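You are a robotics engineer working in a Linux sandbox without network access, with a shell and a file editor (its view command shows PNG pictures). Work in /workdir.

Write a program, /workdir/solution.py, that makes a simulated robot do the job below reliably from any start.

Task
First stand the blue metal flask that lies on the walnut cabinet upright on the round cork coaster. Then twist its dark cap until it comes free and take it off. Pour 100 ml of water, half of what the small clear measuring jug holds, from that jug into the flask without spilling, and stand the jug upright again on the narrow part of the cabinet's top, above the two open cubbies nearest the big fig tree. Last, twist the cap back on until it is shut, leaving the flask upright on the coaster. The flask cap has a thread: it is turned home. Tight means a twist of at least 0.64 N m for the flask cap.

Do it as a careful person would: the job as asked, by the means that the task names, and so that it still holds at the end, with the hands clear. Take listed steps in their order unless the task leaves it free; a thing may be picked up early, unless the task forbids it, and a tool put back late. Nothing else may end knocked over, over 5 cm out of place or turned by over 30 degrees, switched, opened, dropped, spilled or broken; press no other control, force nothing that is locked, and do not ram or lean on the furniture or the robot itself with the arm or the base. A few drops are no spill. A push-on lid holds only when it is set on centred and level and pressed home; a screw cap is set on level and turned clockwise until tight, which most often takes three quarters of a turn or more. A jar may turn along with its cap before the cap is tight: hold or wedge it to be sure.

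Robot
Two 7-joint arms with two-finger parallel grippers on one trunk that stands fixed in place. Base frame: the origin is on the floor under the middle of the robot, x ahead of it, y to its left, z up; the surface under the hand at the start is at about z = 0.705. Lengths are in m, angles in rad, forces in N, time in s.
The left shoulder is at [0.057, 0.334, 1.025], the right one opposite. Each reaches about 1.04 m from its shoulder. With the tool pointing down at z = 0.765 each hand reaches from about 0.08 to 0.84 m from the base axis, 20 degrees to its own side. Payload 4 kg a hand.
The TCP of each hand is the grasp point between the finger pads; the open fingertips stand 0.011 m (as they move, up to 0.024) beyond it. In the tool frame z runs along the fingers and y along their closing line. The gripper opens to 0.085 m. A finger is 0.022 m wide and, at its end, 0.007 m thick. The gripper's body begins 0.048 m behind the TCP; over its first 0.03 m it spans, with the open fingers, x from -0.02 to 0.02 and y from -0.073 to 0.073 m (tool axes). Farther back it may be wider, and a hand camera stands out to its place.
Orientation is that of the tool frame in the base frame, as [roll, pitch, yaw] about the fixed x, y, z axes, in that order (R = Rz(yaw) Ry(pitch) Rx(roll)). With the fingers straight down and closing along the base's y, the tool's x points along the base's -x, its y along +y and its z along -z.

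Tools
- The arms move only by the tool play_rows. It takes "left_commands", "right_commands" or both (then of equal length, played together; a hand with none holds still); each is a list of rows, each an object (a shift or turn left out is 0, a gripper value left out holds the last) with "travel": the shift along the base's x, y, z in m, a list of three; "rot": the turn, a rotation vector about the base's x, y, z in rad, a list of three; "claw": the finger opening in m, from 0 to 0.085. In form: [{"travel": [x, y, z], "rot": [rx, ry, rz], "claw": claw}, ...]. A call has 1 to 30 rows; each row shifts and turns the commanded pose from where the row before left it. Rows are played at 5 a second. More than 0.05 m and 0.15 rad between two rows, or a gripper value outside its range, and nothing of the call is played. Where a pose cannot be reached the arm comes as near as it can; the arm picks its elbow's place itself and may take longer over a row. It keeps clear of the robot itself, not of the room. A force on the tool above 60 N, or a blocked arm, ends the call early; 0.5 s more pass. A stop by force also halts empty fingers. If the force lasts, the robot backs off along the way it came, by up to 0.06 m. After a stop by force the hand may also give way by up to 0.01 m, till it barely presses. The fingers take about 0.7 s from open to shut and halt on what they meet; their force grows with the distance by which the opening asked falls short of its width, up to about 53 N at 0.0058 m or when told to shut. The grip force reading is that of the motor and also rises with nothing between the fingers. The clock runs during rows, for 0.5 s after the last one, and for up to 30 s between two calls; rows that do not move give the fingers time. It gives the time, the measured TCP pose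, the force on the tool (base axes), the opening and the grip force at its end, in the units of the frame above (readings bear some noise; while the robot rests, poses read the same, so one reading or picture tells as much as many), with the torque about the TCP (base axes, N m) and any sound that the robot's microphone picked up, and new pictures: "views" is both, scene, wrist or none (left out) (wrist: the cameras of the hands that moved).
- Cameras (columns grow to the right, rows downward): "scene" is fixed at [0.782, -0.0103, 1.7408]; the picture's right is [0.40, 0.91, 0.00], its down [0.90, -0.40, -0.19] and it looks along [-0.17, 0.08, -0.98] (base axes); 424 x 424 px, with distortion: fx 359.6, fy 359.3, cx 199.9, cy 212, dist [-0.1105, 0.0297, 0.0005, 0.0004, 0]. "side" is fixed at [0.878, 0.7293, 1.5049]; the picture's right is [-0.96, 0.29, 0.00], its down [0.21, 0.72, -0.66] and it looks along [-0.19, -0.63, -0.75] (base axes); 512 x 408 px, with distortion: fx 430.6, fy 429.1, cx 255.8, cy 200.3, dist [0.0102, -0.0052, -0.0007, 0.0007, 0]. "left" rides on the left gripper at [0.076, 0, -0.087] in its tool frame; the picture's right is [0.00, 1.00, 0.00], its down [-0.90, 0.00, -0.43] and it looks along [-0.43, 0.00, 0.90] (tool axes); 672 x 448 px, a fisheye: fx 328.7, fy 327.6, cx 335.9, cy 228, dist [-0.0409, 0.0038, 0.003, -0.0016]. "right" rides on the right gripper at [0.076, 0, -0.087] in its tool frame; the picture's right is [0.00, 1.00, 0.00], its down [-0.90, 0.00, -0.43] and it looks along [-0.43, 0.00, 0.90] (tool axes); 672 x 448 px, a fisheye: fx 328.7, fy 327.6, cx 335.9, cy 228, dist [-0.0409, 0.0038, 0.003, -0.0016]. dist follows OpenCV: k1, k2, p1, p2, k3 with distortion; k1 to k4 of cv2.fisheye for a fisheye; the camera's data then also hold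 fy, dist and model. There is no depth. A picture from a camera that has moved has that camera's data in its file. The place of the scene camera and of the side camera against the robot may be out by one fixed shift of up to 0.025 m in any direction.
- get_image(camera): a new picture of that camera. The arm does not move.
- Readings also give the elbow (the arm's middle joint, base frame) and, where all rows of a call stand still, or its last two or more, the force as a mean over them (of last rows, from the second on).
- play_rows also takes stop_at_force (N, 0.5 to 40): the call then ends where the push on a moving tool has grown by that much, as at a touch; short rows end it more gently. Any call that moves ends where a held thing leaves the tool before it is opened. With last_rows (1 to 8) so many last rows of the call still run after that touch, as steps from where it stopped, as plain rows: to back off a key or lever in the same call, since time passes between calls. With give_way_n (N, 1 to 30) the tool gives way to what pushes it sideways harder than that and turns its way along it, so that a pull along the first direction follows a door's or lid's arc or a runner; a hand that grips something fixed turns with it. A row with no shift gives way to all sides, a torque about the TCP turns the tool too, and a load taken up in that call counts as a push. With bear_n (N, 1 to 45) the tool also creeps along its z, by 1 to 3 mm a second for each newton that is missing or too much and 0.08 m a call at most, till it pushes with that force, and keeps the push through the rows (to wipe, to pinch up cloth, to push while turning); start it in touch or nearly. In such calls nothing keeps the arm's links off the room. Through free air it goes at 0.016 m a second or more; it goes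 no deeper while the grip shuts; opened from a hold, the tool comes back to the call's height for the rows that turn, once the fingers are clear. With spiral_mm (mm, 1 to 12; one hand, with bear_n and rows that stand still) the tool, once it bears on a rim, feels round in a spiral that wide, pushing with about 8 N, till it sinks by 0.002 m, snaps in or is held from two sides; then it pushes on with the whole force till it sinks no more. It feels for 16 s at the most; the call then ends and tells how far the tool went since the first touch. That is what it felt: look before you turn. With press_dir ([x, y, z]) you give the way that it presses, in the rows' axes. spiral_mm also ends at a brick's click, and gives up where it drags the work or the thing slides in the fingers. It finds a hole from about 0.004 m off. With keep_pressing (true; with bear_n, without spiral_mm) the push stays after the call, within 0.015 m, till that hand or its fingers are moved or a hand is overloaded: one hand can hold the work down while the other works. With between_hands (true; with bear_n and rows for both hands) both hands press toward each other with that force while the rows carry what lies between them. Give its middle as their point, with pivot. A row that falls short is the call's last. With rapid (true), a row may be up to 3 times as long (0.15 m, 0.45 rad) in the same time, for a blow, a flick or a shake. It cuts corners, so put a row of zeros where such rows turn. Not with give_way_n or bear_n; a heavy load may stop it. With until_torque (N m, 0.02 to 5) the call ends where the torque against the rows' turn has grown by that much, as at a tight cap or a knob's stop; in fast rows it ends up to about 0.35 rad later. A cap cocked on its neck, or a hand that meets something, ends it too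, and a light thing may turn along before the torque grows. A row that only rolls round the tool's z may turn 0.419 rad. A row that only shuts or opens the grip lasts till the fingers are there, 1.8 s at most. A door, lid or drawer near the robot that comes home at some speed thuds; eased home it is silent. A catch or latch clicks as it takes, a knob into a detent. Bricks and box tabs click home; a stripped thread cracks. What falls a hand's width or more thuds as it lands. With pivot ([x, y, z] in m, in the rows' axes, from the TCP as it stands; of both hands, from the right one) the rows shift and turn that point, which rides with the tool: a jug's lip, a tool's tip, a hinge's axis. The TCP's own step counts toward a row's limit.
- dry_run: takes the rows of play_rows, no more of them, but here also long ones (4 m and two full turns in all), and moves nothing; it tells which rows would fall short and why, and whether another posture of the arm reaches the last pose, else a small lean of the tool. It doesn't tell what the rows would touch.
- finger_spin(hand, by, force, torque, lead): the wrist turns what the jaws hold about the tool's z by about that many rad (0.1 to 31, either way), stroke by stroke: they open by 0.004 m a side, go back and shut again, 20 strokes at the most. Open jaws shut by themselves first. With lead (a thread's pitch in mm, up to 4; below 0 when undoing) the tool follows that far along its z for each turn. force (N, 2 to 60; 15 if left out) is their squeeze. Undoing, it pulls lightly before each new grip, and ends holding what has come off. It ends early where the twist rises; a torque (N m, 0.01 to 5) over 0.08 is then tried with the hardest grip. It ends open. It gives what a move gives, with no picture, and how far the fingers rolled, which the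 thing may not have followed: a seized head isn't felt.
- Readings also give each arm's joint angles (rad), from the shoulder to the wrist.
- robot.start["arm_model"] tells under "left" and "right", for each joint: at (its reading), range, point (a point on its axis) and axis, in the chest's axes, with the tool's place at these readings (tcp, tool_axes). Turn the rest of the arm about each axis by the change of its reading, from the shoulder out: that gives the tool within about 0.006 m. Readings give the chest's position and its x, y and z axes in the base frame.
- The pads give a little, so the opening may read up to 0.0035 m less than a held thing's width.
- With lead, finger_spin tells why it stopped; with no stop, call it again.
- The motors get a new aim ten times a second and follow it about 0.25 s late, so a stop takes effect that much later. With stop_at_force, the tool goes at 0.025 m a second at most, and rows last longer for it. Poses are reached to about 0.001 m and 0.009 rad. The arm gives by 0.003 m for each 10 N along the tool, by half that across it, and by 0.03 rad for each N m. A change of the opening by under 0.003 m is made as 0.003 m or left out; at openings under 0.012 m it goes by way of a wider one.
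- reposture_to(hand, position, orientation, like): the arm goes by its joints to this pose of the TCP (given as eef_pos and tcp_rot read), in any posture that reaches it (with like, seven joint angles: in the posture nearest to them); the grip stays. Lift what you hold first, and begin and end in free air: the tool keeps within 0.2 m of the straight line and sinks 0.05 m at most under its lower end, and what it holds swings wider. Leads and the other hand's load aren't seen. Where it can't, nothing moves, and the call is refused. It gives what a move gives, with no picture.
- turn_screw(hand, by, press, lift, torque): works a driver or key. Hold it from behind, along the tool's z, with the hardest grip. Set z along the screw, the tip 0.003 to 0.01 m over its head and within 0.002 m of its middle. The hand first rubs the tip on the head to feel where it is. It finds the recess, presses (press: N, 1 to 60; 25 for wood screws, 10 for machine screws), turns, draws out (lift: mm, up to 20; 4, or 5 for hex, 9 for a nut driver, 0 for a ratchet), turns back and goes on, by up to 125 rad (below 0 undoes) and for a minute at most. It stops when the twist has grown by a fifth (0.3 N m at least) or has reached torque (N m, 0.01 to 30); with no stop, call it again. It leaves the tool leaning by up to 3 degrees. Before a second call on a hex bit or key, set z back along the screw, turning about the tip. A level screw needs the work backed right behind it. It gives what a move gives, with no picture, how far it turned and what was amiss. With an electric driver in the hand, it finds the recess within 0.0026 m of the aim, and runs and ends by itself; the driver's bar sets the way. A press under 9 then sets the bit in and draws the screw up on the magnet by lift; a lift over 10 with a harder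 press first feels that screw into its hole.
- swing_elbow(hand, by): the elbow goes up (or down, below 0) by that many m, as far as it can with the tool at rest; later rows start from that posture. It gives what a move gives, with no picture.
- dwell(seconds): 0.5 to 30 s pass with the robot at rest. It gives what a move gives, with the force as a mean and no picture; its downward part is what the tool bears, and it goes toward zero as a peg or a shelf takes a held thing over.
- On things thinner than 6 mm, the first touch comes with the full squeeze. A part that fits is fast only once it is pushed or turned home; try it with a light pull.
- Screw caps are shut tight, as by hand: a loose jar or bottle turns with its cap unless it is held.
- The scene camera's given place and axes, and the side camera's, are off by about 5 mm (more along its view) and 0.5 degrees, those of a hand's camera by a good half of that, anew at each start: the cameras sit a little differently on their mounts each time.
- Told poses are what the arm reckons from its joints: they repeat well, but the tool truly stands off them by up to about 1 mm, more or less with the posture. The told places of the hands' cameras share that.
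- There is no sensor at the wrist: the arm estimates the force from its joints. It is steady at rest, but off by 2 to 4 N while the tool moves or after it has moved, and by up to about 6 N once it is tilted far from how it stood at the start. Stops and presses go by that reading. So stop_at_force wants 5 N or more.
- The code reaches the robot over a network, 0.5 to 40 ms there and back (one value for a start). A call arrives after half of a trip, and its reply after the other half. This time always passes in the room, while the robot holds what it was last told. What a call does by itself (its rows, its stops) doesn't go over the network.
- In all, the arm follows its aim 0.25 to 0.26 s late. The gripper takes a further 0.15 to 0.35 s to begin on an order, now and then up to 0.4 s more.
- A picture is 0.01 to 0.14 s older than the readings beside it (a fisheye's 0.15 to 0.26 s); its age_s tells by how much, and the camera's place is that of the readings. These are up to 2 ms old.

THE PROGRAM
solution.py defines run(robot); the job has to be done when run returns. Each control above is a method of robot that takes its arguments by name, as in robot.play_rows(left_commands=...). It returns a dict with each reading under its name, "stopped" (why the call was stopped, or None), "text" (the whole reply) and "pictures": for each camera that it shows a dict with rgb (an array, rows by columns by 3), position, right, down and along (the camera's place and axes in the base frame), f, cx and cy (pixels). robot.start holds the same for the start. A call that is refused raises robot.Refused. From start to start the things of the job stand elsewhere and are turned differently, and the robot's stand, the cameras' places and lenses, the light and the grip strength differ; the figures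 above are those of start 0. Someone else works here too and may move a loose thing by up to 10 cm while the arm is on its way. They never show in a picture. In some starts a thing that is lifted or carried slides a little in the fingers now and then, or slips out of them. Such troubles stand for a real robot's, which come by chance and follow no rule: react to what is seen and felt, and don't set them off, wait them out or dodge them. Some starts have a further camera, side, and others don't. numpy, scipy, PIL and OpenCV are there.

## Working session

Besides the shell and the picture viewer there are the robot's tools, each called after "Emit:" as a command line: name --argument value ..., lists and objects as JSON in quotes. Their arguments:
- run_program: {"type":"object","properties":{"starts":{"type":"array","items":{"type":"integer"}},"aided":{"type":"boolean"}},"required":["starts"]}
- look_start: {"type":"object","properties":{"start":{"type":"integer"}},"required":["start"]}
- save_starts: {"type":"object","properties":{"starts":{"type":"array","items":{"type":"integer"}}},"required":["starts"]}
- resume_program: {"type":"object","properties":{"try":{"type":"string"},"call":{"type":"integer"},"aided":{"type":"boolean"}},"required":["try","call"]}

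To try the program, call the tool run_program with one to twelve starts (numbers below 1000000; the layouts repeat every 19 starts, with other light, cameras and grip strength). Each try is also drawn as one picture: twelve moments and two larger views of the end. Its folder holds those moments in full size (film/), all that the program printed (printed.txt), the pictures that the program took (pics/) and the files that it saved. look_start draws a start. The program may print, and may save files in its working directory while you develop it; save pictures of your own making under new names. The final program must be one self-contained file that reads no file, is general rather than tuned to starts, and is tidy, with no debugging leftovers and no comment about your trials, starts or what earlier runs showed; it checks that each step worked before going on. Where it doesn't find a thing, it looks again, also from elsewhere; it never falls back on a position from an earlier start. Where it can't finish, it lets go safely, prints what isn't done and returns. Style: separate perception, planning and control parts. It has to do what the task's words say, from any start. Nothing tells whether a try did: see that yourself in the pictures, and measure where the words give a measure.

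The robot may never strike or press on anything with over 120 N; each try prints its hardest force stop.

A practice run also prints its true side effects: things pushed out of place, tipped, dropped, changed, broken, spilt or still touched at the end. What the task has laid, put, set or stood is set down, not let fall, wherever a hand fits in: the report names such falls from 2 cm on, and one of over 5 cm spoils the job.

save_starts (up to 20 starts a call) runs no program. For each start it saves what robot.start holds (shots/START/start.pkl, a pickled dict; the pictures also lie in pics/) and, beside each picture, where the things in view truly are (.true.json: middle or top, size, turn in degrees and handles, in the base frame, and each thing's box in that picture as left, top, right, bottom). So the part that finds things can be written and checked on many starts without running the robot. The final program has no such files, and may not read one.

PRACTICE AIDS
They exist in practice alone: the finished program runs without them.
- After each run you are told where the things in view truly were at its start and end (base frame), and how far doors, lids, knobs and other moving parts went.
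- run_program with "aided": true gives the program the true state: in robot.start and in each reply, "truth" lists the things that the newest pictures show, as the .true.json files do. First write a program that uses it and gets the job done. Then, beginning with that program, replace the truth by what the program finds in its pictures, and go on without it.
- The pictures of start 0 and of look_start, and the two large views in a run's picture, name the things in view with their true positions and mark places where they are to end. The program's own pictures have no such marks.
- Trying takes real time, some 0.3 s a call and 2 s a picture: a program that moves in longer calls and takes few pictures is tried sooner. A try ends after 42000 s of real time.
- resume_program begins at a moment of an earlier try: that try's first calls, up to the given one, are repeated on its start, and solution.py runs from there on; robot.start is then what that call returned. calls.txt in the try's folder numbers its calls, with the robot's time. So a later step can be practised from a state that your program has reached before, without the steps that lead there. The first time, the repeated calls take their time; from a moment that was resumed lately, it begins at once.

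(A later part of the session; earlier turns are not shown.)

```bash
cd /workdir && cat src/40_control.py src/45_crew.py
```

```text
# ----------------------------------------------------------------------------------------------
# Control: moving the arms and checking that they got there
# ----------------------------------------------------------------------------------------------

class Trouble(Exception):
    """A step did not work."""


class Refusal(Trouble):
    """The robot would not make a move; nothing has moved."""


# Paces: the largest shift (m) and turn (rad) of one row.
FREE, LOADED, LEVEL, NEAR = (0.045, 0.14), (0.03, 0.12), (0.02, 0.08), (0.012, 0.06)
CREEP, POURING = (0.003, 0.03), (0.005, 0.011)


def paced(keys, pace):
    """Poses for rows through the keys, easing in and out of each bend."""
    poses, run = [], [keys[0]]
    for A, B, C in zip(keys, keys[1:], [*keys[2:], None]):
        run.append(B)
        if C is None or np.linalg.norm(B[:3, 3] - A[:3, 3] - (C[:3, 3] - B[:3, 3])) > 0.005:
            ends = np.cumsum([0] + [max(np.divide(gap(*pair), pace)) + 1e-9 for pair in zip(run, run[1:])])
            if ends[-1] > 0.02:
                weights = np.minimum(1, 0.4 * (1 + np.arange(int(np.ceil(ends[-1] + 1.6)))))
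                weights = np.minimum(weights, weights[::-1])
                for s in np.cumsum(weights) / weights.sum() * ends[-1]:
                    i = min(np.searchsorted(ends, s), len(ends) - 1) - 1
                    poses.extend(between(run[i], run[i + 1], [(s - ends[i]) / (ends[i + 1] - ends[i])]))
            run = [B]
    return poses


class Arm:
    """One arm: its readings, the pose it was last told, and what it holds.

    engaged is the grip by which the fingers stand about a thing; grip is set only while they hold it.
    """

    def __init__(self, robot, hand, arms):
        self.robot, self.hand, self.arms = robot, hand, arms
        self.chain, self.calls = Chain(robot.start, hand), 0
        self.read(robot.start)
        self.aim, self.grip, self.engaged, self.taken_from = self.pose, None, None, None

    def read(self, reply):
        def reading(name):
            return np.array(reply[f"{self.hand}_{name}"], float)
        self.pose = pose(reading("eef_pos"), Rotation.from_euler("xyz", reading("tcp_rot")).as_matrix())
        self.q, self.opening = reading("joint angles"), float(reading("opening"))

    def call(self, control, **arguments):
        """Tells why the robot stopped, if it did; both arms then aim at where they are."""
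        try:
            reply = getattr(self.robot, control)(**arguments)
        except self.robot.Refused as refusal:
            raise Refusal(f"the {self.hand} arm refused {control}: {refusal}") from refusal
        self.calls += 1
        for arm in self.arms.values():
            arm.read(reply)
            if reply["stopped"]:
                arm.aim = arm.pose
        return reply["stopped"]

    @property
    def held(self):
        """Pose of the held thing."""
        return self.pose @ inverse(self.grip.tool)

    def holds(self, grip):
        return 0.6 * grip.width - 0.002 < self.opening < grip.width + 0.007

    def play(self, poses, **options):
        """One row to each pose; tells why the robot stopped, if it did."""
        poses = densify([self.aim, *poses], 0.049, 0.148)[1:]
        for k in range(0, len(poses), 30):
            part = [self.aim, *poses[k:k + 30]]
            rows = [{"travel": (B[:3, 3] - A[:3, 3]).tolist(), "rot": rotation_between(A, B).tolist()}
                    for A, B in zip(part, part[1:])]
            stopped = self.call("play_rows", **{self.hand + "_commands": rows}, **options)
            self.aim = self.pose if stopped else part[-1]
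            if self.grip and not self.holds(self.grip):
                thing, self.grip = self.grip.thing, None
                raise Trouble(f"the {thing} slipped out of the {self.hand} hand")
            if stopped:
                return stopped
        return None

    def go(self, keys, pace, **options):
        return self.play(paced([self.aim, *keys], pace), **options)

    def check_arrival(self, distance, angle):
        if differs(self.pose, self.aim, distance, angle):
            self.go([self.pose], NEAR)
            self.aim = self.pose
            raise Trouble(f"the {self.hand} hand did not get where it should")

    def move(self, keys, pace):
        """Goes through the keys and makes sure of the last."""
        stopped = self.go(keys, pace)
        if stopped:
            raise Trouble(f"the {self.hand} hand was {stopped}")
        self.check_arrival(0.015, 0.08)
        if differs(self.pose, keys[-1], 0.0018, 0.02):
            self.aim = self.pose
            self.go(keys[-1:], NEAR)

    def lower(self, T, force):
        """Creeps down to T unless something bears the hand up first; a stop counts once it is felt twice."""
        stop = np.inf
        while self.go([T], CREEP, stop_at_force=force) and stop - self.pose[2, 3] > 0.003:
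            stop = self.pose[2, 3]
            if stop - T[2, 3] < 0.006:
                break

    def feel_for_hole(self):
        """Presses down lightly and circles until the held thing sinks."""
        self.play([self.aim] * 3, bear_n=10, spiral_mm=6, press_dir=(-UP).tolist())
        self.aim = self.pose

    def reposture(self, stops, goal):
        """Goes by the joints through these postures, in pieces short enough to keep to the checked path."""
        ahead = [q for a, b in zip(stops, stops[1:]) for q in np.linspace(a, b, 2 + int(np.abs(b - a).max() / 1.6))[1:]]
        while ahead:
            T = self.chain.forward(ahead[0][None])[0][0] if len(ahead) > 1 else goal
            try:
                stopped = self.call("reposture_to", hand=self.hand, position=T[:3, 3].tolist(), like=ahead[0].tolist(),
                                    orientation=Rotation.from_matrix(T[:3, :3]).as_euler("xyz").tolist())
            except Refusal:
                if np.abs(ahead[0] - self.q).max() < 0.4:
                    raise
                ahead.insert(0, (ahead[0] + self.q) / 2)
                continue
            self.aim = self.pose if stopped else T
            if stopped:
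                raise Trouble(f"the {self.hand} arm was {stopped}")
            ahead.pop(0)

    def claw(self, opening):
        if abs(opening - self.opening) > 0.002:
            self.call("play_rows", **{self.hand + "_commands": [{"claw": opening}]})

    def enter(self, grip, T):
        """Brings the open fingers about a thing."""
        self.engaged = grip
        self.move([grip.before(T), T], NEAR)

    def close(self):
        """Shuts the fingers; True if they hold something of the right width."""
        self.claw(0.0)
        self.grip = self.engaged if self.holds(self.engaged) else None
        return self.grip is not None

    def release(self):
        self.grip = None
        self.claw(self.engaged.opening)

    def let_go(self):
        """Opens the fingers and draws them back."""
        self.release()
        grip, self.engaged = self.engaged, None
        self.move([grip.before(self.aim)], NEAR)

    def wait(self, seconds):
        self.call("dwell", seconds=seconds)

    def swing(self, foot, yaws, rise, step, **options):
        """Turns the hand about the axis of a flask with its foot here, from one yaw to another, rising on the way."""
        count = max(2, int(np.ceil(abs(yaws[1] - yaws[0]) / step)))
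        tool = (self.grip or self.engaged).tool
        poses = [cap_seat(standing(foot + f * rise * UP, yaws[0] + f * (yaws[1] - yaws[0]))) @ tool
                 for f in np.arange(1, count + 1) / count]
        stopped = self.play(poses, **options)
        self.check_arrival(0.015, 0.25)
        return stopped
# ----------------------------------------------------------------------------------------------
# Control: both arms with their eyes
# ----------------------------------------------------------------------------------------------

class Crew:
    """Moving about, looking for things, taking them and setting them down."""

    def __init__(self, robot):
        self.arms = {}
        self.arms.update({hand: Arm(robot, hand, self.arms) for hand in HANDS})
        self.eyes, self.world = Eyes(robot, self.arms), None

    def partner(self, arm):
        return self.arms[other(arm.hand)]

    def nearest(self, point):
        return sorted(self.arms.values(), key=lambda arm: span(arm.chain.shoulder, point))

    def planner(self, arm, past_partner=False):
        """Plans leave out the other arm, which makes way, unless it is at work or they are to go past it."""
        partner = self.partner(arm)
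        if not past_partner and not partner.engaged:
            return Planner(arm.chain, self.world)
        bodies = arm_bodies(partner.chain, partner.q, partner.opening, partner.grip if self.hangs(partner) else None)
        return Planner(arm.chain, self.world, bodies)

    def hangs(self, arm):
        """Whether the hand holds something that nothing else bears."""
        thing = arm.grip and arm.grip.thing
        return bool(thing) and getattr(self.world, thing) is None and not (thing == "cap" and self.world.capped)

    # Moving about

    def make_way(self, arm, route):
        """Sends the other arm aside if this arm's route comes near it; False if it finds no way."""
        partner = self.partner(arm)
        swept = arm_bodies(arm.chain, route.postures[::3], FULL_OPEN, route.legs[-1].load)
        own = arm_bodies(partner.chain, partner.q, partner.opening)
        gaps = np.linalg.norm(own[:, None, :3] - swept[:, :3], axis=2) - own[:, 3:] - swept[:, 3]
        return bool(partner.engaged) or gaps.min() > 0.06 or self.stand_by(partner, swept)

    def travel(self, arm, routes, make_way=True):
        """Goes to the start of the first of these routes to which there is a way; None if there is none."""
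        for route in routes:
            if make_way and not self.make_way(arm, route):
                continue
            way = self.planner(arm, True).transit(arm.q, arm.aim, route, arm.opening, arm.grip)
            if way:
                (out, postures, back), pace = way, LOADED if arm.grip else FREE
                arm.move(out, pace)
                with contextlib.suppress(Refusal):
                    if postures:
                        arm.reposture(postures, back[0])
                        arm.move(back, pace)
                    return route
        return None

    def travel_to(self, arm, routes, what):
        route = self.travel(arm, routes)
        if route is None:
            raise Trouble(f"the {arm.hand} hand finds no way to {what}")
        return route

    def onward(self, arm, routes, what, enough=6, suits=lambda route: True):
        """The best of these routes from the posture that the arm is in, if possible one that suits."""
        routes = best_routes(arm.chain, routes, arm.q, enough=enough)
        for route in itertools.chain(filter(suits, routes), routes):
            if self.make_way(arm, route):
                return route
        raise Trouble(f"the {arm.hand} hand finds no way to {what}")

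    def look_at(self, arm, target, distances, dips, outward=0.0, keep_off=None):
        planner = self.planner(arm, True)
        if keep_off is not None:
            planner.bodies = np.concatenate([planner.bodies, keep_off + [0, 0, 0, 0.05]])
        looks = itertools.chain(*(planner.looks(target, d, dips, outward, arm.opening) for d in distances))
        return self.travel(arm, best_routes(arm.chain, looks, near=arm.q, enough=10), False) is not None

    def stand_by(self, arm, keep_off=None):
        """Takes a hand out of the way, to where its camera sees the coaster and what stands on it."""
        distances = max(0.5, span(self.world.seat, arm.chain.shoulder) - 0.5) + np.array([0, 0.12, 0.25, 0.4])
        return any(self.look_at(arm, self.world.seat, distances, (48, 38, 58, 28), rad(outward), keep_off)
                   for outward in (45, 70, 20))

    # Looking

    def sees(self, camera, thing, anywhere=False):
        """Looks for a thing with one camera. From afar, only a clear change of its place is taken over."""
        found, known = self.eyes.locate(thing, self.world, camera, anywhere), getattr(self.world, thing)
        if found is None:
            return False
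        doubt = 0.025 if camera == "scene" else 0.012 * (self.eyes.distance(camera, found) > 0.48)
        if known is None or not doubt or differs(found, known, doubt, 14 * doubt):
            setattr(self.world, thing, found)
        return True

    def glance(self):
        """Checks from above that what was left on the top is still in its place."""
        for thing in ("flask", "jug", "cap"):
            if getattr(self.world, thing) is not None:
                self.sees("scene", thing)
        if self.world.flask is None or span(self.world.flask[:3, 3], self.world.seat) > 0.03:
            self.sees("scene", "coaster")

    def find(self, thing, *arms):
        """Looks for a thing from where these hands and the scene camera are, and then from elsewhere."""
        if not any(self.sees(camera, thing) for camera in (*(arm.hand for arm in arms), "scene")):
            self.search(thing)

    def look_closely(self, thing):
        """Measures a thing, and the coaster with it, from close by."""
        middle = apply(getattr(self.world, thing), 0.09 * UP)
        for arm in self.nearest(middle):
            if self.look_at(arm, middle, (0.30, 0.38, 0.46), (65, 55, 45)):
                self.find(thing, arm)
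                self.sees(arm.hand, "coaster")
                return

    def search(self, thing):
        """Goes round with a free hand's camera: to where the thing was last seen, then over the whole top."""
        known, cabinet = getattr(self.world, thing), self.world.cabinet
        targets = [cabinet.point(*spot) for spot in ((0, -0.2), (0, 0.12), (-0.3, -0.45))]
        for target in targets if known is None else [known[:3, 3], *targets]:
            for arm in self.nearest(target):
                if not arm.engaged and self.look_at(arm, target + 0.05 * UP, (0.42, 0.55, 0.7), (60, 45, 35)):
                    if self.sees(arm.hand, thing, True) or self.sees("scene", thing, True):
                        return
        raise Trouble(f"the {thing} is not to be seen")

    def gauge(self):
        """The water (ml) in the standing jug, once two low looks through its wall agree on it; else None."""
        readings = []
        for outward in rad([0, 30, -30, 50]):
            middle = apply(self.world.jug, 0.04 * UP)
            arms = self.nearest(middle)
            arm = next((arm for arm in arms if self.look_at(arm, middle, (0.23, 0.29), (24, 19), outward)), None)
            seen = arm and self.sees(arm.hand, "jug") and self.eyes.gauge(self.world, arm.hand)
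            if seen:
                earlier = min(readings, key=lambda reading: abs(reading - seen), default=np.inf)
                if abs(earlier - seen) < 6:
                    return (earlier + seen) / 2
                readings.append(seen)
        return None

    def track(self, arm):
        """Measures how the held thing sits in the fingers."""
        seen = self.eyes.track(arm.grip.thing, self.world, arm, HANDS if arm.grip.thing == "jug" else [arm.hand])
        if seen is not None:
            arm.grip = arm.grip.slid_to(inverse(seen) @ arm.pose)

    # Taking and setting down

    def take(self, arm, thing, plan):
        """Goes to a thing, looks whether it is still there, and grips it; plan() offers the routes."""
        for attempt in range(5):
            route, planned = self.travel_to(arm, plan(), f"the {thing}"), getattr(self.world, thing)
            arm.claw(route.grip.opening)
            if not self.sees(arm.hand, thing) and attempt < 2:
                self.search(thing)
                continue
            place = getattr(self.world, thing)
            if differs(planned, place, 0.015, rad(10)):
                self.glance()
                continue
            arm.enter(route.grip, place @ inverse(planned) @ route.legs[0].keys[-1])
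            if arm.close():
                setattr(self.world, thing, None)
                arm.taken_from = arm.held
                return route
            arm.let_go()
        raise Trouble(f"the {thing} could not be gripped")

    def set_down(self, arm, goal):
        """Lowers the held thing, which hangs over its goal, until it is borne there; the hand keeps hold.

        A stop higher up than expected is believed only when it comes again on a new try.
        """
        thing = arm.grip.thing
        self.track(arm)
        for leeway in (0.008, 0.04, 0.04):
            arm.move([shifted(goal @ arm.grip.tool, 0.035 * UP)], NEAR)
            arm.lower(shifted(goal @ arm.grip.tool, -0.002 * UP), 10)
            self.track(arm)
            if abs(lean(arm.held) - lean(goal)) < rad(4) and arm.held[2, 3] < goal[2, 3] + leeway:
                setattr(self.world, thing, settled(thing, arm.held, self.world))
                return
        raise Trouble(f"the {thing} does not come to stand")

    def carry(self, arm, goals, what, leave=True, **choice):
        """Takes the held thing to one of these goals and stands it there."""
        route = self.onward(arm, self.planner(arm).puts(arm.grip, arm.held, goals, leave), what, **choice)
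        arm.move(route.legs[0].keys[1:-1], LEVEL)
        self.set_down(arm, route.goal)
        if leave:
            arm.let_go()

    def unload(self, arm):
        """Frees a hand; what hangs in it is stood where it came from, or else on a free spot."""
        if self.hangs(arm) and arm.held[2, 3] < TOP_Z + 0.25:
            with contextlib.suppress(Trouble):
                arm.move([shifted(arm.aim, 0.04 * UP)], NEAR)
        if self.hangs(arm):
            thing = arm.grip.thing
            self.track(arm)
            spots = sorted(self.planner(arm).free_spots(thing, 0.07), key=lambda spot: span(spot, arm.pose[:3, 3]))
            sources = [] if arm.taken_from is None else [arm.taken_from]
            self.carry(arm, sources + spots[:30], f"a place for the {thing}")
        elif arm.engaged:
            arm.let_go()
```

```bash
cd /workdir && cat src/30_plan.py src/35_moves.py
```

```text
# ----------------------------------------------------------------------------------------------
# Planning: kinematics, clearance and the choice of postures
# ----------------------------------------------------------------------------------------------

class Chain:
    """Kinematics of one arm, on stacks of postures."""

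    SWIVELS = rad([0, -25, 25, -50, 50, -75, 75])
    EASY_NM, LIFTS_NM, BEARS_NM = 32.0, 34.3, 36.5

    def __init__(self, start, hand):
        model = start["arm_model"][hand]
        axes, origin = np.array(start["chest axes"], float).T, np.array(start["chest position"], float)
        self.at = np.array(model["at"])
        self.low, self.high = np.array(model["range"]).T
        self.points = np.array(model["point"]) @ axes.T + origin
        self.axes = unit(np.array(model["axis"]) @ axes.T)
        tool_axes = Rotation.from_matrix(axes @ np.array(model["tool_axes"]).T).as_matrix()
        self.tool = pose(axes @ np.array(model["tcp"]) + origin, tool_axes)
        self.cross = np.array([np.cross(np.eye(3), a) for a in self.axes])
        tool, points, straight = (x[0] for x in self.forward(np.zeros((1, 7))))
        self.straight_tool, self.signs = tool[:3, :3], np.sign(straight[::2, 2])
        self.shoulder = np.array([*points[0, :2], points[1, 2]])
        self.inward = -np.sign(self.shoulder[1])
        self.upper, self.fore, self.wrist = np.diff([*points[1::2, 2], tool[2, 3]])

    def forward(self, q):
        """Tool poses, and a point on and the direction of each joint's axis."""
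        angles, n = q - self.at, len(q)
        R, t = np.tile(np.eye(3), (n, 1, 1)), np.zeros((n, 3))
        points, axes = np.empty((n, 7, 3)), np.empty((n, 7, 3))
        for i, K in enumerate(self.cross):
            points[:, i], axes[:, i] = R @ self.points[i] + t, R @ self.axes[i]
            a = angles[:, i, None, None]
            R = R @ (np.eye(3) + np.sin(a) * K + (1 - np.cos(a)) * (K @ K))
            t = points[:, i] - R @ self.points[i]
        T = np.tile(np.eye(4), (n, 1, 1))
        T[:, :3, :3], T[:, :3, 3] = R, t
        return T @ self.tool, points, axes

    def solve(self, q, goals, rounds=3):
        """Least joint motion toward the goals, as the robot makes it; also the miss and the joints' places."""
        for k in range(rounds + 1):
            T, points, axes = self.forward(q)
            E = goals[..., :3, :3] @ np.swapaxes(T[:, :3, :3], 1, 2)
            spin = 0.5 * np.stack([E[:, 2, 1] - E[:, 1, 2], E[:, 0, 2] - E[:, 2, 0], E[:, 1, 0] - E[:, 0, 1]], 1)
            error = np.concatenate([goals[..., :3, 3] - T[:, :3, 3], 0.3 * spin], 1)
            if k == rounds:
                return q, np.linalg.norm(error, axis=1) + (np.trace(E, axis1=1, axis2=2) < 1), points
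            Jt = np.concatenate([np.cross(axes, T[:, None, :3, 3] - points), 0.3 * axes], 2)
            step = (Jt @ np.linalg.solve(np.swapaxes(Jt, 1, 2) @ Jt + 2e-5 * np.eye(6), error[..., None]))[..., 0]
            step *= np.minimum(1, 0.4 / np.maximum(np.abs(step).max(1, keepdims=True), 1e-9))
            q = np.clip(q + step, self.low, self.high)

    def stretch(self, T):
        """Distance from the shoulder to the wrist."""
        return np.linalg.norm(T[..., :3, 3] - self.wrist * T[..., :3, 2] - self.shoulder, axis=-1)

    def postures(self, T):
        """Postures that reach a pose: several places of the elbow, with either set of the wrist."""
        line = T[:3, 3] - self.wrist * T[:3, 2] - self.shoulder
        length = np.clip(np.linalg.norm(line), 0.15, self.upper + self.fore - 1e-3)
        line = unit(line)
        side = unit(np.cross(UP, line))
        along = (self.upper ** 2 - self.fore ** 2 + length ** 2) / (2 * length)
        found = []
        for swivel in self.SWIVELS:
            out = np.cos(swivel) * np.cross(line, side) + np.sin(swivel) * side
            elbow = along * line + np.sqrt(self.upper ** 2 - along ** 2) * out
            a1, q2 = bearing(elbow), np.arccos(elbow[2] / self.upper)
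            R = turn(z=a1) @ turn(y=q2)
            fore = R.T @ unit(length * line - elbow)
            a3, q4 = bearing(fore), np.arccos(np.clip(fore[2], -1, 1))
            M = (R @ turn(z=a3) @ turn(y=q4)).T @ T[:3, :3] @ self.straight_tool.T
            for flip in (1, -1):
                a5, a7 = bearing(flip * M[:2, 2]), np.arctan2(flip * M[2, 1], -flip * M[2, 0])
                q1, q3, q5, q7 = self.signs * [a1, a3, a5, a7]
                found.append([q1, q2, q3, q4, q5, flip * np.arccos(np.clip(M[2, 2], -1, 1)), q7])
        q, miss, _ = self.solve(np.clip(found, self.low, self.high), T, 5)
        return q[miss < 1e-3]

    def crossing(self, joints):
        """How far the elbow stands out toward the other arm."""
        side = unit(np.cross(UP, joints[:, 5] - self.shoulder))
        return self.inward * ((joints[:, 3] - self.shoulder) * side).sum(1) - 0.05

    def strain(self, q, joints, tools, load):
        """Torque (N m) of the arm's and the load's weight about the joint that lifts the upper arm."""
        elbow, wrist, hand = (p - joints[:, 1] for p in (joints[:, 3], joints[:, 5], tools[..., :3, 3]))
        weighted = 19.42 * elbow + 30.29 * wrist + 3.45 * tools[..., :3, 2] + (load.weight if load else 0) * hand
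        return (weighted * ring(1, 0, self.signs[0] * q[:, 0])).sum(1)

    def slack(self, q):
        """Angle left to the nearest joint stop."""
        return np.minimum(q - self.low, self.high - q).min(-1)


def balls(centres, radius):
    centres = np.atleast_2d(np.asarray(centres, float))
    return np.column_stack([centres, np.broadcast_to(radius, len(centres))])


def moved_balls(T, shape):
    return balls(apply(T, shape[:, :3]), shape[:, 3])


def hand_shape(opening):
    """Balls that cover the hand, in the tool frame."""
    y, out = opening / 2, 0.013 * (1 - (opening / FULL_OPEN) ** 2)
    paired = [(0, y + 0.004, out + 0.003, 0.012), (0, y + 0.010, out - 0.025, 0.016),
              (0, 0.7 * y + 0.027, -0.050, 0.019), (0, 0.3 * y + 0.035, -0.085, 0.019), (0.050, 0.024, -0.153, 0.029)]
    single = [(0, 0, -0.075, 0.026), (0, 0, -0.125, 0.040), (0, 0, -0.165, 0.040), (0, 0, -0.21, 0.040),
              (0, 0, -0.26, 0.042), (0.079, 0, -0.100, 0.023), (-0.042, 0, -0.105, 0.025)]
    return np.array(single + [(x, s * y, z, r) for x, y, z, r in paired for s in (1, -1)])


def arm_balls(joints):
    """Centres and radii of balls along the upper arm and the forearm."""
    shoulder, elbow, wrist = (joints[..., i, None, :] for i in (1, 3, 5))
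    f, g = np.linspace(0.2, 1, 6)[:, None], np.linspace(0.2, 1, 5)[:, None]
    centres = np.concatenate([shoulder + f * (elbow - shoulder), elbow + g * (wrist - elbow)], -2)
    return centres, np.array([0.055] * 5 + [0.068] + [0.05] * 4 + [0.06])


def arm_bodies(chain, postures, opening, load=None):
    """Balls that cover a whole arm with its hand and load, in one posture or in several."""
    tools, joints, _ = chain.forward(np.atleast_2d(postures))
    riding = hand_shape(opening) if load is None else np.concatenate([hand_shape(opening), load.balls])
    return np.concatenate([*(balls(*arm_balls(j)) for j in joints), *(moved_balls(T, riding) for T in tools)])


SHAPES = {
    "flask": balls([(0, 0, z) for z in np.linspace(0.02, FLASK_H - 0.02, 7)], 0.039),
    "cap": balls(np.concatenate([ring(0.02, z, around(6)) for z in (0.012, CAP_H - 0.012)]), 0.016),
    "jug": balls(np.concatenate([ring(jug_radius(z) - 0.010, z, around(12)) for z in np.linspace(0.011, 0.137, 6)]
                                + [[(HANDLE_X, 0, z) for z in (0.04, 0.065, 0.09, 0.115)]]
                                + [[(-0.078, 0, 0.127), (0.060, 0, 0.136)]]), 0.012),
}
WEIGHTS = {"flask": 4.0, "cap": 0.4, "jug": 4.0}


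def posts_of(world):
    """What stands or lies on the top, as upright posts: x, y, radius and the height of the upper end."""
    posts = list(world.cabinet.clutter)
    if world.flask is not None and lies(world.flask):
        posts += [(*apply(world.flask, (0, 0, z))[:2], 0.036, TOP_Z + 2 * FLASK_R) for z in np.linspace(0.02, 0.2, 7)]
    elif world.flask is not None:
        x, y, z = world.flask[:3, 3]
        posts += [(x, y, FLASK_R, z + (FLASK_H if world.capped else SHOULDER_H)), (x, y, NECK_R, z + MOUTH_H)]
    if world.cap is not None:
        posts += [(*world.cap[:2, 3], FLASK_R, TOP_Z + CAP_H)]
    if world.jug is not None:
        parts = [(0.0, JUG_RIM_R, JUG_H), (0.045, 0.027, JUG_H), (-0.07, 0.013, 0.137), (-0.089, 0.014, 0.137)]
        posts += [(*apply(world.jug, (x, 0, 0))[:2], r, TOP_Z + h) for x, r, h in parts]
    return np.array(posts)


class Room:
    """What a moving arm has to stay clear of: the wall, the top, the things on it and the other arm."""

    def __init__(self, world, bodies=None):
        self.cabinet, self.posts, self.bodies = world.cabinet, posts_of(world), bodies
        self.wall = world.cabinet.HALF_DEPTH

    def clearance(self, centres, radii, above_top=True):
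        """Least gap of each set of balls (..., n, 3)."""
        free = self.wall - (centres - self.cabinet.origin) @ self.cabinet.back
        if above_top:
            free = np.minimum(free, centres[..., 2] - TOP_Z + 0.008)
        x, y, radius, top = self.posts.T
        out, over = np.hypot(centres[..., :1] - x, centres[..., 1:2] - y) - radius, centres[..., 2:] - top
        free = np.minimum(free, np.where((out > 0) & (over > 0), np.hypot(out, over), np.maximum(out, over)).min(-1))
        if self.bodies is not None:
            c = self.bodies[:, :3]
            squares = (centres ** 2).sum(-1)[..., None] - 2 * centres @ c.T + (c ** 2).sum(-1)
            free = np.minimum(free, (np.sqrt(np.maximum(squares, 0)) - self.bodies[:, 3]).min(-1))
        return (free - radii).min(-1)

    def arm_clearance(self, joints):
        return self.clearance(*arm_balls(joints)) - 0.015


class Leg:
    """A stretch of tool poses, with the grip on what is carried along and the room they move in.

    The hand and the load may have rooms of their own, which leave out what they are meant to come close to.
    An escape may begin closer to things than a route otherwise may, as long as it comes no closer.
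    """

    least_bend = 0.0

    def __init__(self, keys, room, opening, load=None, hand_room=None, load_room=None, aloft=True, escape=False):
        self.keys, self.opening, self.load, self.aloft, self.escape = list(keys), opening, load, aloft, escape
        self.room, self.hand_room, self.load_room = room, hand_room or room, load_room or room

    def reversed(self):
        back = copy.copy(self)
        back.keys = self.keys[::-1]
        return back

    def tool_clearance(self, poses):
        parts = [(hand_shape(self.opening), self.hand_room, True)]
        parts += [(self.load.balls, self.load_room, self.aloft)] if self.load else []
        gaps = [room.clearance(apply(poses, shape[:, :3]), shape[:, 3], aloft) for shape, room, aloft in parts]
        return min(g.min() + self.escape * np.clip(0.013 - g[0], 0, 0.015) for g in gaps)


class Route:
    """Legs that one arm goes through without a change of posture, and how well it can."""

    MIN_GAP, GOOD_GAP, MIN_SLACK, GOOD_SLACK = 0.010, 0.04, 0.08, 0.3

    def __init__(self, legs, cost=0.0, **details):
        self.legs, self.cost = legs, cost
        self.__dict__.update(details)
        self.postures = self.score = self.away = None

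    @property
    def start(self):
        return self.legs[0].keys[0]

    def after(self, leg, **details):
        self.legs = [leg, *self.legs]
        self.__dict__.update(details)
        return self

    def reversed(self):
        back = copy.copy(self)
        back.legs, back.postures = [leg.reversed() for leg in self.legs[::-1]], self.postures[::-1]
        return back

    def rate(self, chain, starts=None, near=None):
        """Picks the best first posture, out of the given ones or of all; False if none gets through."""
        spare = chain.upper + chain.fore - max(chain.stretch(np.array(leg.keys)).max() for leg in self.legs)
        if spare < 0.003:
            return False
        tool_gap, paths = self.GOOD_GAP, []
        for leg in self.legs:
            paths.append(densify(leg.keys, 0.035, 0.16))
            tool_gap = min(tool_gap, leg.tool_clearance(paths[-1]))
            if tool_gap < self.MIN_GAP:
                return False
        q = chain.postures(self.start) if starts is None else np.atleast_2d(starts)
        if not len(q):
            return False
        trace, gaps, fits = [q], [self.legs[0].room.arm_clearance(chain.forward(q)[1])], np.ones(len(q), bool)
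        begun, crossing, worst = starts is not None, np.zeros(len(q)), np.zeros(len(q))
        for leg, path in zip(self.legs, paths):
            for T in path:
                q, miss, joints = chain.solve(q, T)
                strain, lifting = chain.strain(q, joints, T, leg.load), trace[-1][:, 1] - q[:, 1] > 0.005
                fits &= (miss < 1.5e-3) & (np.abs(q - trace[-1]).max(1) < 0.6) & (np.abs(q[:, 5]) >= leg.least_bend)
                fits &= strain < np.where(lifting, chain.LIFTS_NM, chain.BEARS_NM) + 0.4 * begun
                if not fits.any():
                    return False
                crossing, worst = np.maximum(crossing, chain.crossing(joints)), np.maximum(worst, strain)
                trace.append(q)
                gaps.append(leg.room.arm_clearance(joints))
        trace, gaps = np.array(trace), np.array(gaps)
        slacks, jumps, bend = chain.slack(trace), np.abs(np.diff(trace, axis=0)).max(2), np.abs(trace[..., 5]).min(0)
        fits &= gaps.min(0) > np.minimum(self.MIN_GAP, gaps[0] - 0.003 if begun else 1)
        fits &= slacks.min(0) > np.minimum(self.MIN_SLACK, slacks[0] - 0.01 if begun else 1)
        if not fits.any():
            return False
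        score = ((tool_gap + np.minimum(gaps.min(0), self.GOOD_GAP)) / self.GOOD_GAP + min(spare / 0.03, 1)
                 + np.minimum(slacks.min(0) / self.GOOD_SLACK, 1) - np.maximum(0.4 - bend, 0) - 3 * crossing
                 - 0.05 * (jumps + 5 * np.maximum(jumps - 0.3, 0)).sum(0) - 0.3 * np.maximum(worst - chain.EASY_NM, 0))
        away = np.zeros(len(q)) if near is None else 0.08 * np.abs(trace[0] - near).sum(1)
        k = np.argmax(np.where(fits, score - away, -np.inf))
        self.postures, self.score, self.away = trace[:, k], score[k] - self.cost, away[k]
        return True


def best_routes(chain, routes, starts=None, near=None, enough=6):
    """The first few routes that can be gone, best first; the routes come in order of preference."""
    good = list(itertools.islice((r for r in routes if r.rate(chain, starts, near)), enough))
    return sorted(good, key=lambda route: route.away - route.score)


def ranked(routes, count=6):
    """The first few of these rated routes, best first."""
    return sorted(itertools.islice(routes, count), key=lambda route: -route.score)


def best(routes, count=6):
    return next(iter(ranked(routes, count)), None)
< truncated lines 287-335 >
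...90, 90)]
JUG_GRIPS = ([handle_grip(0, pitch, 0.10, 0.05, 0.021, 0.0) for pitch in (30, 15, 50)] + POUR_GRIPS
             + [rim_grip(sign * angle, side, pitch) for pitch in (60, 50, 75) for angle in range(50, 151, 20)
                for sign in (1, -1) for side in (1, -1)])

# Shifts out of a tight place: away from the shoulder, to the left, and up.
OUTLETS = [(-0.03, 0, 0.12), (-0.12, 0, 0.08), (-0.10, 0, 0.22), (0, 0, 0.14), (0.06, 0, 0.13),
           (0, 0.05, 0.14), (0, -0.05, 0.14), (0.05, 0.08, 0.08), (0.05, -0.08, 0.08)]


def cap_seat(flask):
    return flask @ pose((FLASK_H - CAP_H) * UP)


def pouring_pose(flask, azimuth, tilt):
    """The jug at this tilt: its lip closes in on the mouth, and stays over it once water can run."""
    tilts = (0, rad(40), POUR_READY)
    short, above = np.interp(tilt, tilts, (0.075, 0.035, 0.008)), np.interp(tilt, tilts, (0.045, 0.035, 0.020))
    R = turn(z=azimuth) @ turn(y=tilt)
    return pose(flask[:3, 3] + (MOUTH_H + above) * UP - short * level(azimuth) - R @ JUG_LIP, R)


class Planner:
    """Routes for one arm in a given world, past the given bodies of the other arm."""

    def __init__(self, chain, world, bodies=None):
        self.chain, self.world, self.bodies = chain, world, bodies

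    def room(self, **changes):
        return Room(self.world.but(**changes), self.bodies)

    def heading(self, point):
        return bearing(point - self.chain.shoulder)

    def feasible(self, *legs):
        return Route(legs).rate(self.chain)

    def reach(self, grip, place):
        T = place @ grip.tool
        return Leg([grip.before(T), T], self.room(**{grip.thing: place}), grip.opening,
                   hand_room=self.room(**{grip.thing: None}))

    def leave(self, grip, place):
        return self.reach(grip, place).reversed()

    def carry(self, grip, places, aloft=False):
        """A thing that stands right at the wall may be lifted along it."""
        room, load_room, cabinet = self.room(**{grip.thing: None}), self.room(**{grip.thing: None}), self.world.cabinet
        from_top = places[0][2, 3] < TOP_Z + 0.04 and len(places) > 1
        if from_top:
            shape = moved_balls(places[0], SHAPES[grip.thing])
            hindmost = ((shape[:, :3] - cabinet.origin) @ cabinet.back + shape[:, 3]).max()
            load_room.wall = max(room.wall, hindmost + 0.013)
        return Leg([P @ grip.tool for P in places], room, grip.width, grip, None, load_room, aloft, from_top)

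    def upright_ways(self, A, B):
        """Places of a thing on its way from A to B: straight, by a detour toward the arm, or over everything."""
        low = max(A[2, 3], B[2, 3], TOP_Z + 0.05)
        off_wall = -0.01 * self.world.cabinet.back * (A[2, 3] < TOP_Z + 0.02)
        a, b = shifted(at_height(A, low), off_wall), at_height(B, low)
        middle = between(a, b, [0.5])[0]
        yield 0.0, [A, a, b, B]
        for detour in (0.10, 0.20):
            yield detour, [A, a, shifted(middle, -detour * level(self.heading(middle[:3, 3]))), b, B]
        yield 0.4, [A, a, at_height(a, TOP_Z + 0.28), at_height(B, TOP_Z + 0.28), B]

    def turned_places(self, grip, foot, step, limit):
        """Upright places at this foot, by how far they turn the hand from the arm's own heading."""
        for offset in spread(step, limit):
            yield abs(offset), standing(foot, self.heading(foot) + offset - bearing(grip.tool[:3, 2]))

    def looks(self, target, distance, dips, outward, opening):
        """Poses of an empty hand whose camera looks at the target from this distance, about this steeply."""
        for offset, (rank, dip), roll in itertools.product(spread(20, 40), enumerate(rad(dips)), (0, np.pi)):
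            yaw = self.heading(target) + self.chain.inward * outward + offset
            R = facing(yaw, dip - np.cos(roll) * CAMERA_DIP, roll)
            T = pose(target - R @ (CAMERA_AT + distance * CAMERA_ALONG), R)
            yield Route([Leg([T], self.room(), opening)], (0.3 + 2 * abs(outward)) * abs(offset) + 0.2 * rank)

    def stand_ups(self, grip, start):
        """Legs that take the held flask from wherever it is onto the coaster, and the hand away from it."""
        T = start @ grip.tool
        for (turned, goal), height, long_way in itertools.product(
                self.turned_places(grip, self.world.seat, 15, 45), (0.25, 0.33), (False, True)):
            swing = sweep(at_height(T, TOP_Z + height), at_height(goal @ grip.tool, TOP_Z + height), long_way)
            places = [key @ inverse(grip.tool) for key in swing]
            yield Route([self.carry(grip, [start, places[0]]), self.carry(grip, places, aloft=True),
                         self.carry(grip, [places[-1], goal]), self.leave(grip, goal)],
                        grip.cost + 0.3 * turned, grip=grip, goal=goal)

    def flask_moves(self):
        """Take the flask, lying or standing, and stand it on the coaster."""
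        flask = self.world.flask
        for grip in STAND_GRIPS:
            for place in [flask] if lies(flask) else [P for _, P in self.turned_places(grip, flask[:3, 3], 20, 40)]:
                take = self.reach(grip, place)
                if self.feasible(take):
                    moves = self.stand_ups(grip, place) if lies(flask) else self.puts(grip, place, [self.world.seat])
                    yield from best_routes(self.chain, (route.after(take) for route in moves), enough=3)

    def holds(self, station=None):
        """Take the standing flask low on its body; with a station, also carry it there."""
        for grip in HOLD_GRIPS:
            for turned, place in self.turned_places(grip, self.world.flask[:3, 3], 15, 60):
                take = self.reach(grip, place)
                if station is None:
                    yield Route([take], grip.cost + 0.2 * turned, grip=grip, place=place, goal=place)
                elif self.feasible(take):
                    yield from (r.after(take, place=place) for r in self.puts(grip, place, [station], False))

    def twists(self, grips):
        """Strokes about the flask's axis from one turn of the hand to another, and the cap's way off its seat."""
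        flask, bare = self.world.flask, self.room(flask=None)
        opened = self.room(capped=False)
        heading = self.heading(flask[:3, 3])
        for width, grip, middle in itertools.product(rad([90, 70, 50, 35, 25]), grips, spread(10, 60)):
            yaws = heading + middle + width * np.linspace(-0.5, 0.5, 5)
            keys = [cap_seat(standing(flask[:3, 3], yaw)) @ grip.tool for yaw in yaws]
            lifted = [shifted(key, 0.05 * UP) for key in keys[::-1]]
            away = shifted(lifted[-1], -0.10 * level(yaws[0]))
            to_and_fro = [*keys, *keys[-2::-1], *keys[1:]]
            strokes = Leg([grip.before(keys[0]), *to_and_fro], self.room(), FULL_OPEN, hand_room=bare)
            strokes.least_bend = 0.3
            yield Route([strokes,
                         Leg([keys[-1], lifted[0]], opened, grip.width, grip, bare, bare),
                         Leg([*lifted, away], opened, grip.width, grip)],
                        grip.cost + (np.pi / 2 - width) + 0.2 * abs(middle), grip=grip, yaws=(yaws[0], yaws[-1]))

    def cap_takes(self, grips):
        """Take the cap from where it stands on the top."""
        for grip in grips:
            for turned, place in self.turned_places(grip, self.world.cap[:3, 3], 20, 60):
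                yield Route([self.reach(grip, place), self.carry(grip, [place, shifted(place, 0.1 * UP)])],
                            grip.cost + 0.2 * turned, grip=grip, place=place)

    def cap_spots(self):
        """Free spots out of the way of the flask, those that are handy for this arm first."""
        handy = self.chain.shoulder + 0.66 * level(self.heading(self.world.seat) - self.chain.inward * rad(25))
        spots = [spot for spot in self.free_spots("cap", 0.06) if span(spot, self.world.seat) > 0.2]
        return sorted(spots, key=lambda spot: span(spot, handy))

    def cap_puts(self, grip):
        """Stand the held cap on the top."""
        for spot in self.cap_spots():
            for turned, goal in self.turned_places(grip, spot, 30, 30):
                yield Route([self.carry(grip, [shifted(goal, 0.1 * UP), goal]), self.leave(grip, goal)],
                            0.2 * turned, grip=grip, goal=goal)

    def cap_moves(self, spots):
        """Take the cap and stand it on one of these spots."""
        for take in best_routes(self.chain, self.cap_takes(CAP_GRIPS)):
            moves = self.puts(take.grip, take.place, spots)
            yield from best_routes(self.chain, (route.after(take.legs[0]) for route in moves), enough=2)

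    def tilt(self, grip, azimuth):
        places = [pouring_pose(self.world.flask, azimuth, tilt) for tilt in (0, rad(40), POUR_READY, POUR_STEEPEST)]
        return Leg([P @ grip.tool for P in places], self.room(jug=None), grip.width, grip,
                   load_room=self.room(jug=None, flask=None))

    def tilts(self, grip, start):
        """Bring the held jug to the flask and tip it."""
        for turned, place in self.turned_places(grip, self.world.flask[:3, 3], 12, 72):
            azimuth = bearing(place[:3, 0])
            tilt = self.tilt(grip, azimuth)
            if self.feasible(tilt):
                for detour, way in self.upright_ways(start, pouring_pose(self.world.flask, azimuth, 0)):
                    yield Route([self.carry(grip, way), tilt], grip.cost + detour + 0.1 * turned,
                                grip=grip, azimuth=azimuth)

    def pours(self):
        """Take the jug where it stands and pour from it."""
        for grip in POUR_GRIPS:
            take = self.reach(grip, self.world.jug)
            if self.feasible(take):
                yield from best_routes(self.chain, (r.after(take) for r in self.tilts(grip, self.world.jug)), enough=4)

    def puts(self, grip, start, goals, leave=True):
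        """Stand the held thing on one of these goals: whole poses, or spots where any turn will do."""
        for rank, spot in enumerate(goals):
            for turned, goal in [(0.0, spot)] if spot.ndim == 2 else self.turned_places(grip, spot, 15, 60):
                end = self.leave(grip, goal)
                if self.feasible(self.carry(grip, [goal]), end):
                    for detour, way in self.upright_ways(start, goal):
                        yield Route([self.carry(grip, way)] + [end] * leave,
                                    grip.cost + detour + 0.2 * turned + 0.03 * rank, grip=grip, goal=goal)

    def free_spots(self, thing, margin, narrow_only=False):
        """Spots on the top where this thing would stand well clear of all else."""
        spots = self.world.cabinet.spots(margin, narrow_only)
        radius = JUG_RIM_R if thing == "jug" else FLASK_R
        gaps = self.room(**{thing: None}).clearance((spots + 0.03 * UP)[:, None], radius, False)
        return spots[(gaps > 0.04) & (span(spots, self.world.seat) > COASTER_R + radius + 0.05)]

    def jug_spots(self):
        """Free spots on the narrow top, those near its middle first."""
        middle = self.world.cabinet.point(-0.02, 0.08)
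        return sorted(self.free_spots("jug", 0.085, True), key=lambda spot: span(spot, middle))

    def jug_moves(self):
        """Take the jug and stand it on the narrow top."""
        for grip in JUG_GRIPS:
            take = self.reach(grip, self.world.jug)
            if self.feasible(take):
                moves = self.puts(grip, self.world.jug, self.jug_spots())
                yield from best_routes(self.chain, (route.after(take) for route in moves), enough=2)

    def stagings(self, pourer):
        """Move the jug to a place and a turn from which the pourer can take it by the handle and pour."""
        jug = self.world.jug
        takes = best_routes(self.chain, (Route([self.reach(g, jug)], g.cost, grip=g) for g in JUG_GRIPS), enough=12)
        handy = pourer.chain.shoulder + 0.68 * level(pourer.heading(self.world.seat) - pourer.chain.inward * rad(22))
        spots = sorted(self.free_spots("jug", 0.085), key=lambda spot: span(spot, handy))
        for foot, side in itertools.product(spots[:40:4], POUR_GRIPS[:2]):
            for turned, goal in pourer.turned_places(side, foot, 25, 75):
                moves = (Route([take.legs[0], self.carry(take.grip, way), self.leave(take.grip, goal)],
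                               take.cost + detour + 0.2 * turned, grip=take.grip, goal=goal)
                         for take in takes[:6] if self.feasible(self.leave(take.grip, goal))
                         for detour, way in self.upright_ways(jug, goal))
                for move in best_routes(self.chain, moves, enough=3)[:1]:
                    pour = next(Planner(pourer.chain, pourer.world.but(jug=goal), pourer.bodies).pours(), None)
                    if pour:
                        move.score += pour.score
                        yield move

    def outlets(self, q, T, opening, load):
        """Straight ways from a pose into freer air: where each ends, and the posture there."""
        yield T, q
        for shift in OUTLETS:
            end = shifted(T, turn(z=self.heading(T[:3, 3])) @ shift)
            way = Route([Leg([T, end], self.room(), opening, load, escape=True)])
            if way.rate(self.chain, q):
                yield end, way.postures[-1]

    def transit(self, q, T, route, opening, load):
        """A way from the posture q and pose T to the route's start: poses, then postures (or none), then poses."""
        room = self.room()
        ends = (q, T), (route.postures[0], route.start)
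        pairs = list(itertools.product(*(itertools.islice(self.outlets(*end, opening, load), 4) for end in ends)))
        pairs.sort(key=lambda pair: gap(T, pair[0][0])[0] + gap(route.start, pair[1][0])[0])
        for long_way, ((A, _), (B, _)) in itertools.product((False, True), pairs):
            keys = [T, *sweep(A, B, long_way), route.start]
            whole = Route([Leg(keys, room, opening, load, escape=True), *route.legs], route.cost)
            if whole.rate(self.chain, q) and whole.score > route.score - 0.7:
                return keys, None, None
        for lift, ((A, a), (B, b)) in itertools.product((0.0, 0.3), pairs):
            raised = lift * np.eye(7)[1]
            stops = [a, a - raised, b - raised, b] if lift else [a, b]
            postures = np.concatenate([np.linspace(*ends, 25) for ends in zip(stops, stops[1:])])
            tools, joints, _ = self.chain.forward(postures)
            leg, arm_gaps = Leg([], room, opening, load), room.arm_clearance(joints)
            needed = np.clip(min(leg.tool_clearance(tools[[0, -1]]), *arm_gaps[[0, -1]]) - 0.008, 0.02, 0.045)
            borne = self.chain.strain(postures, joints, tools, load).max() < self.chain.LIFTS_NM
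            if borne and min(leg.tool_clearance(tools), arm_gaps.min()) > needed:
                return [T, A], stops, [B, route.start]
        return None
```

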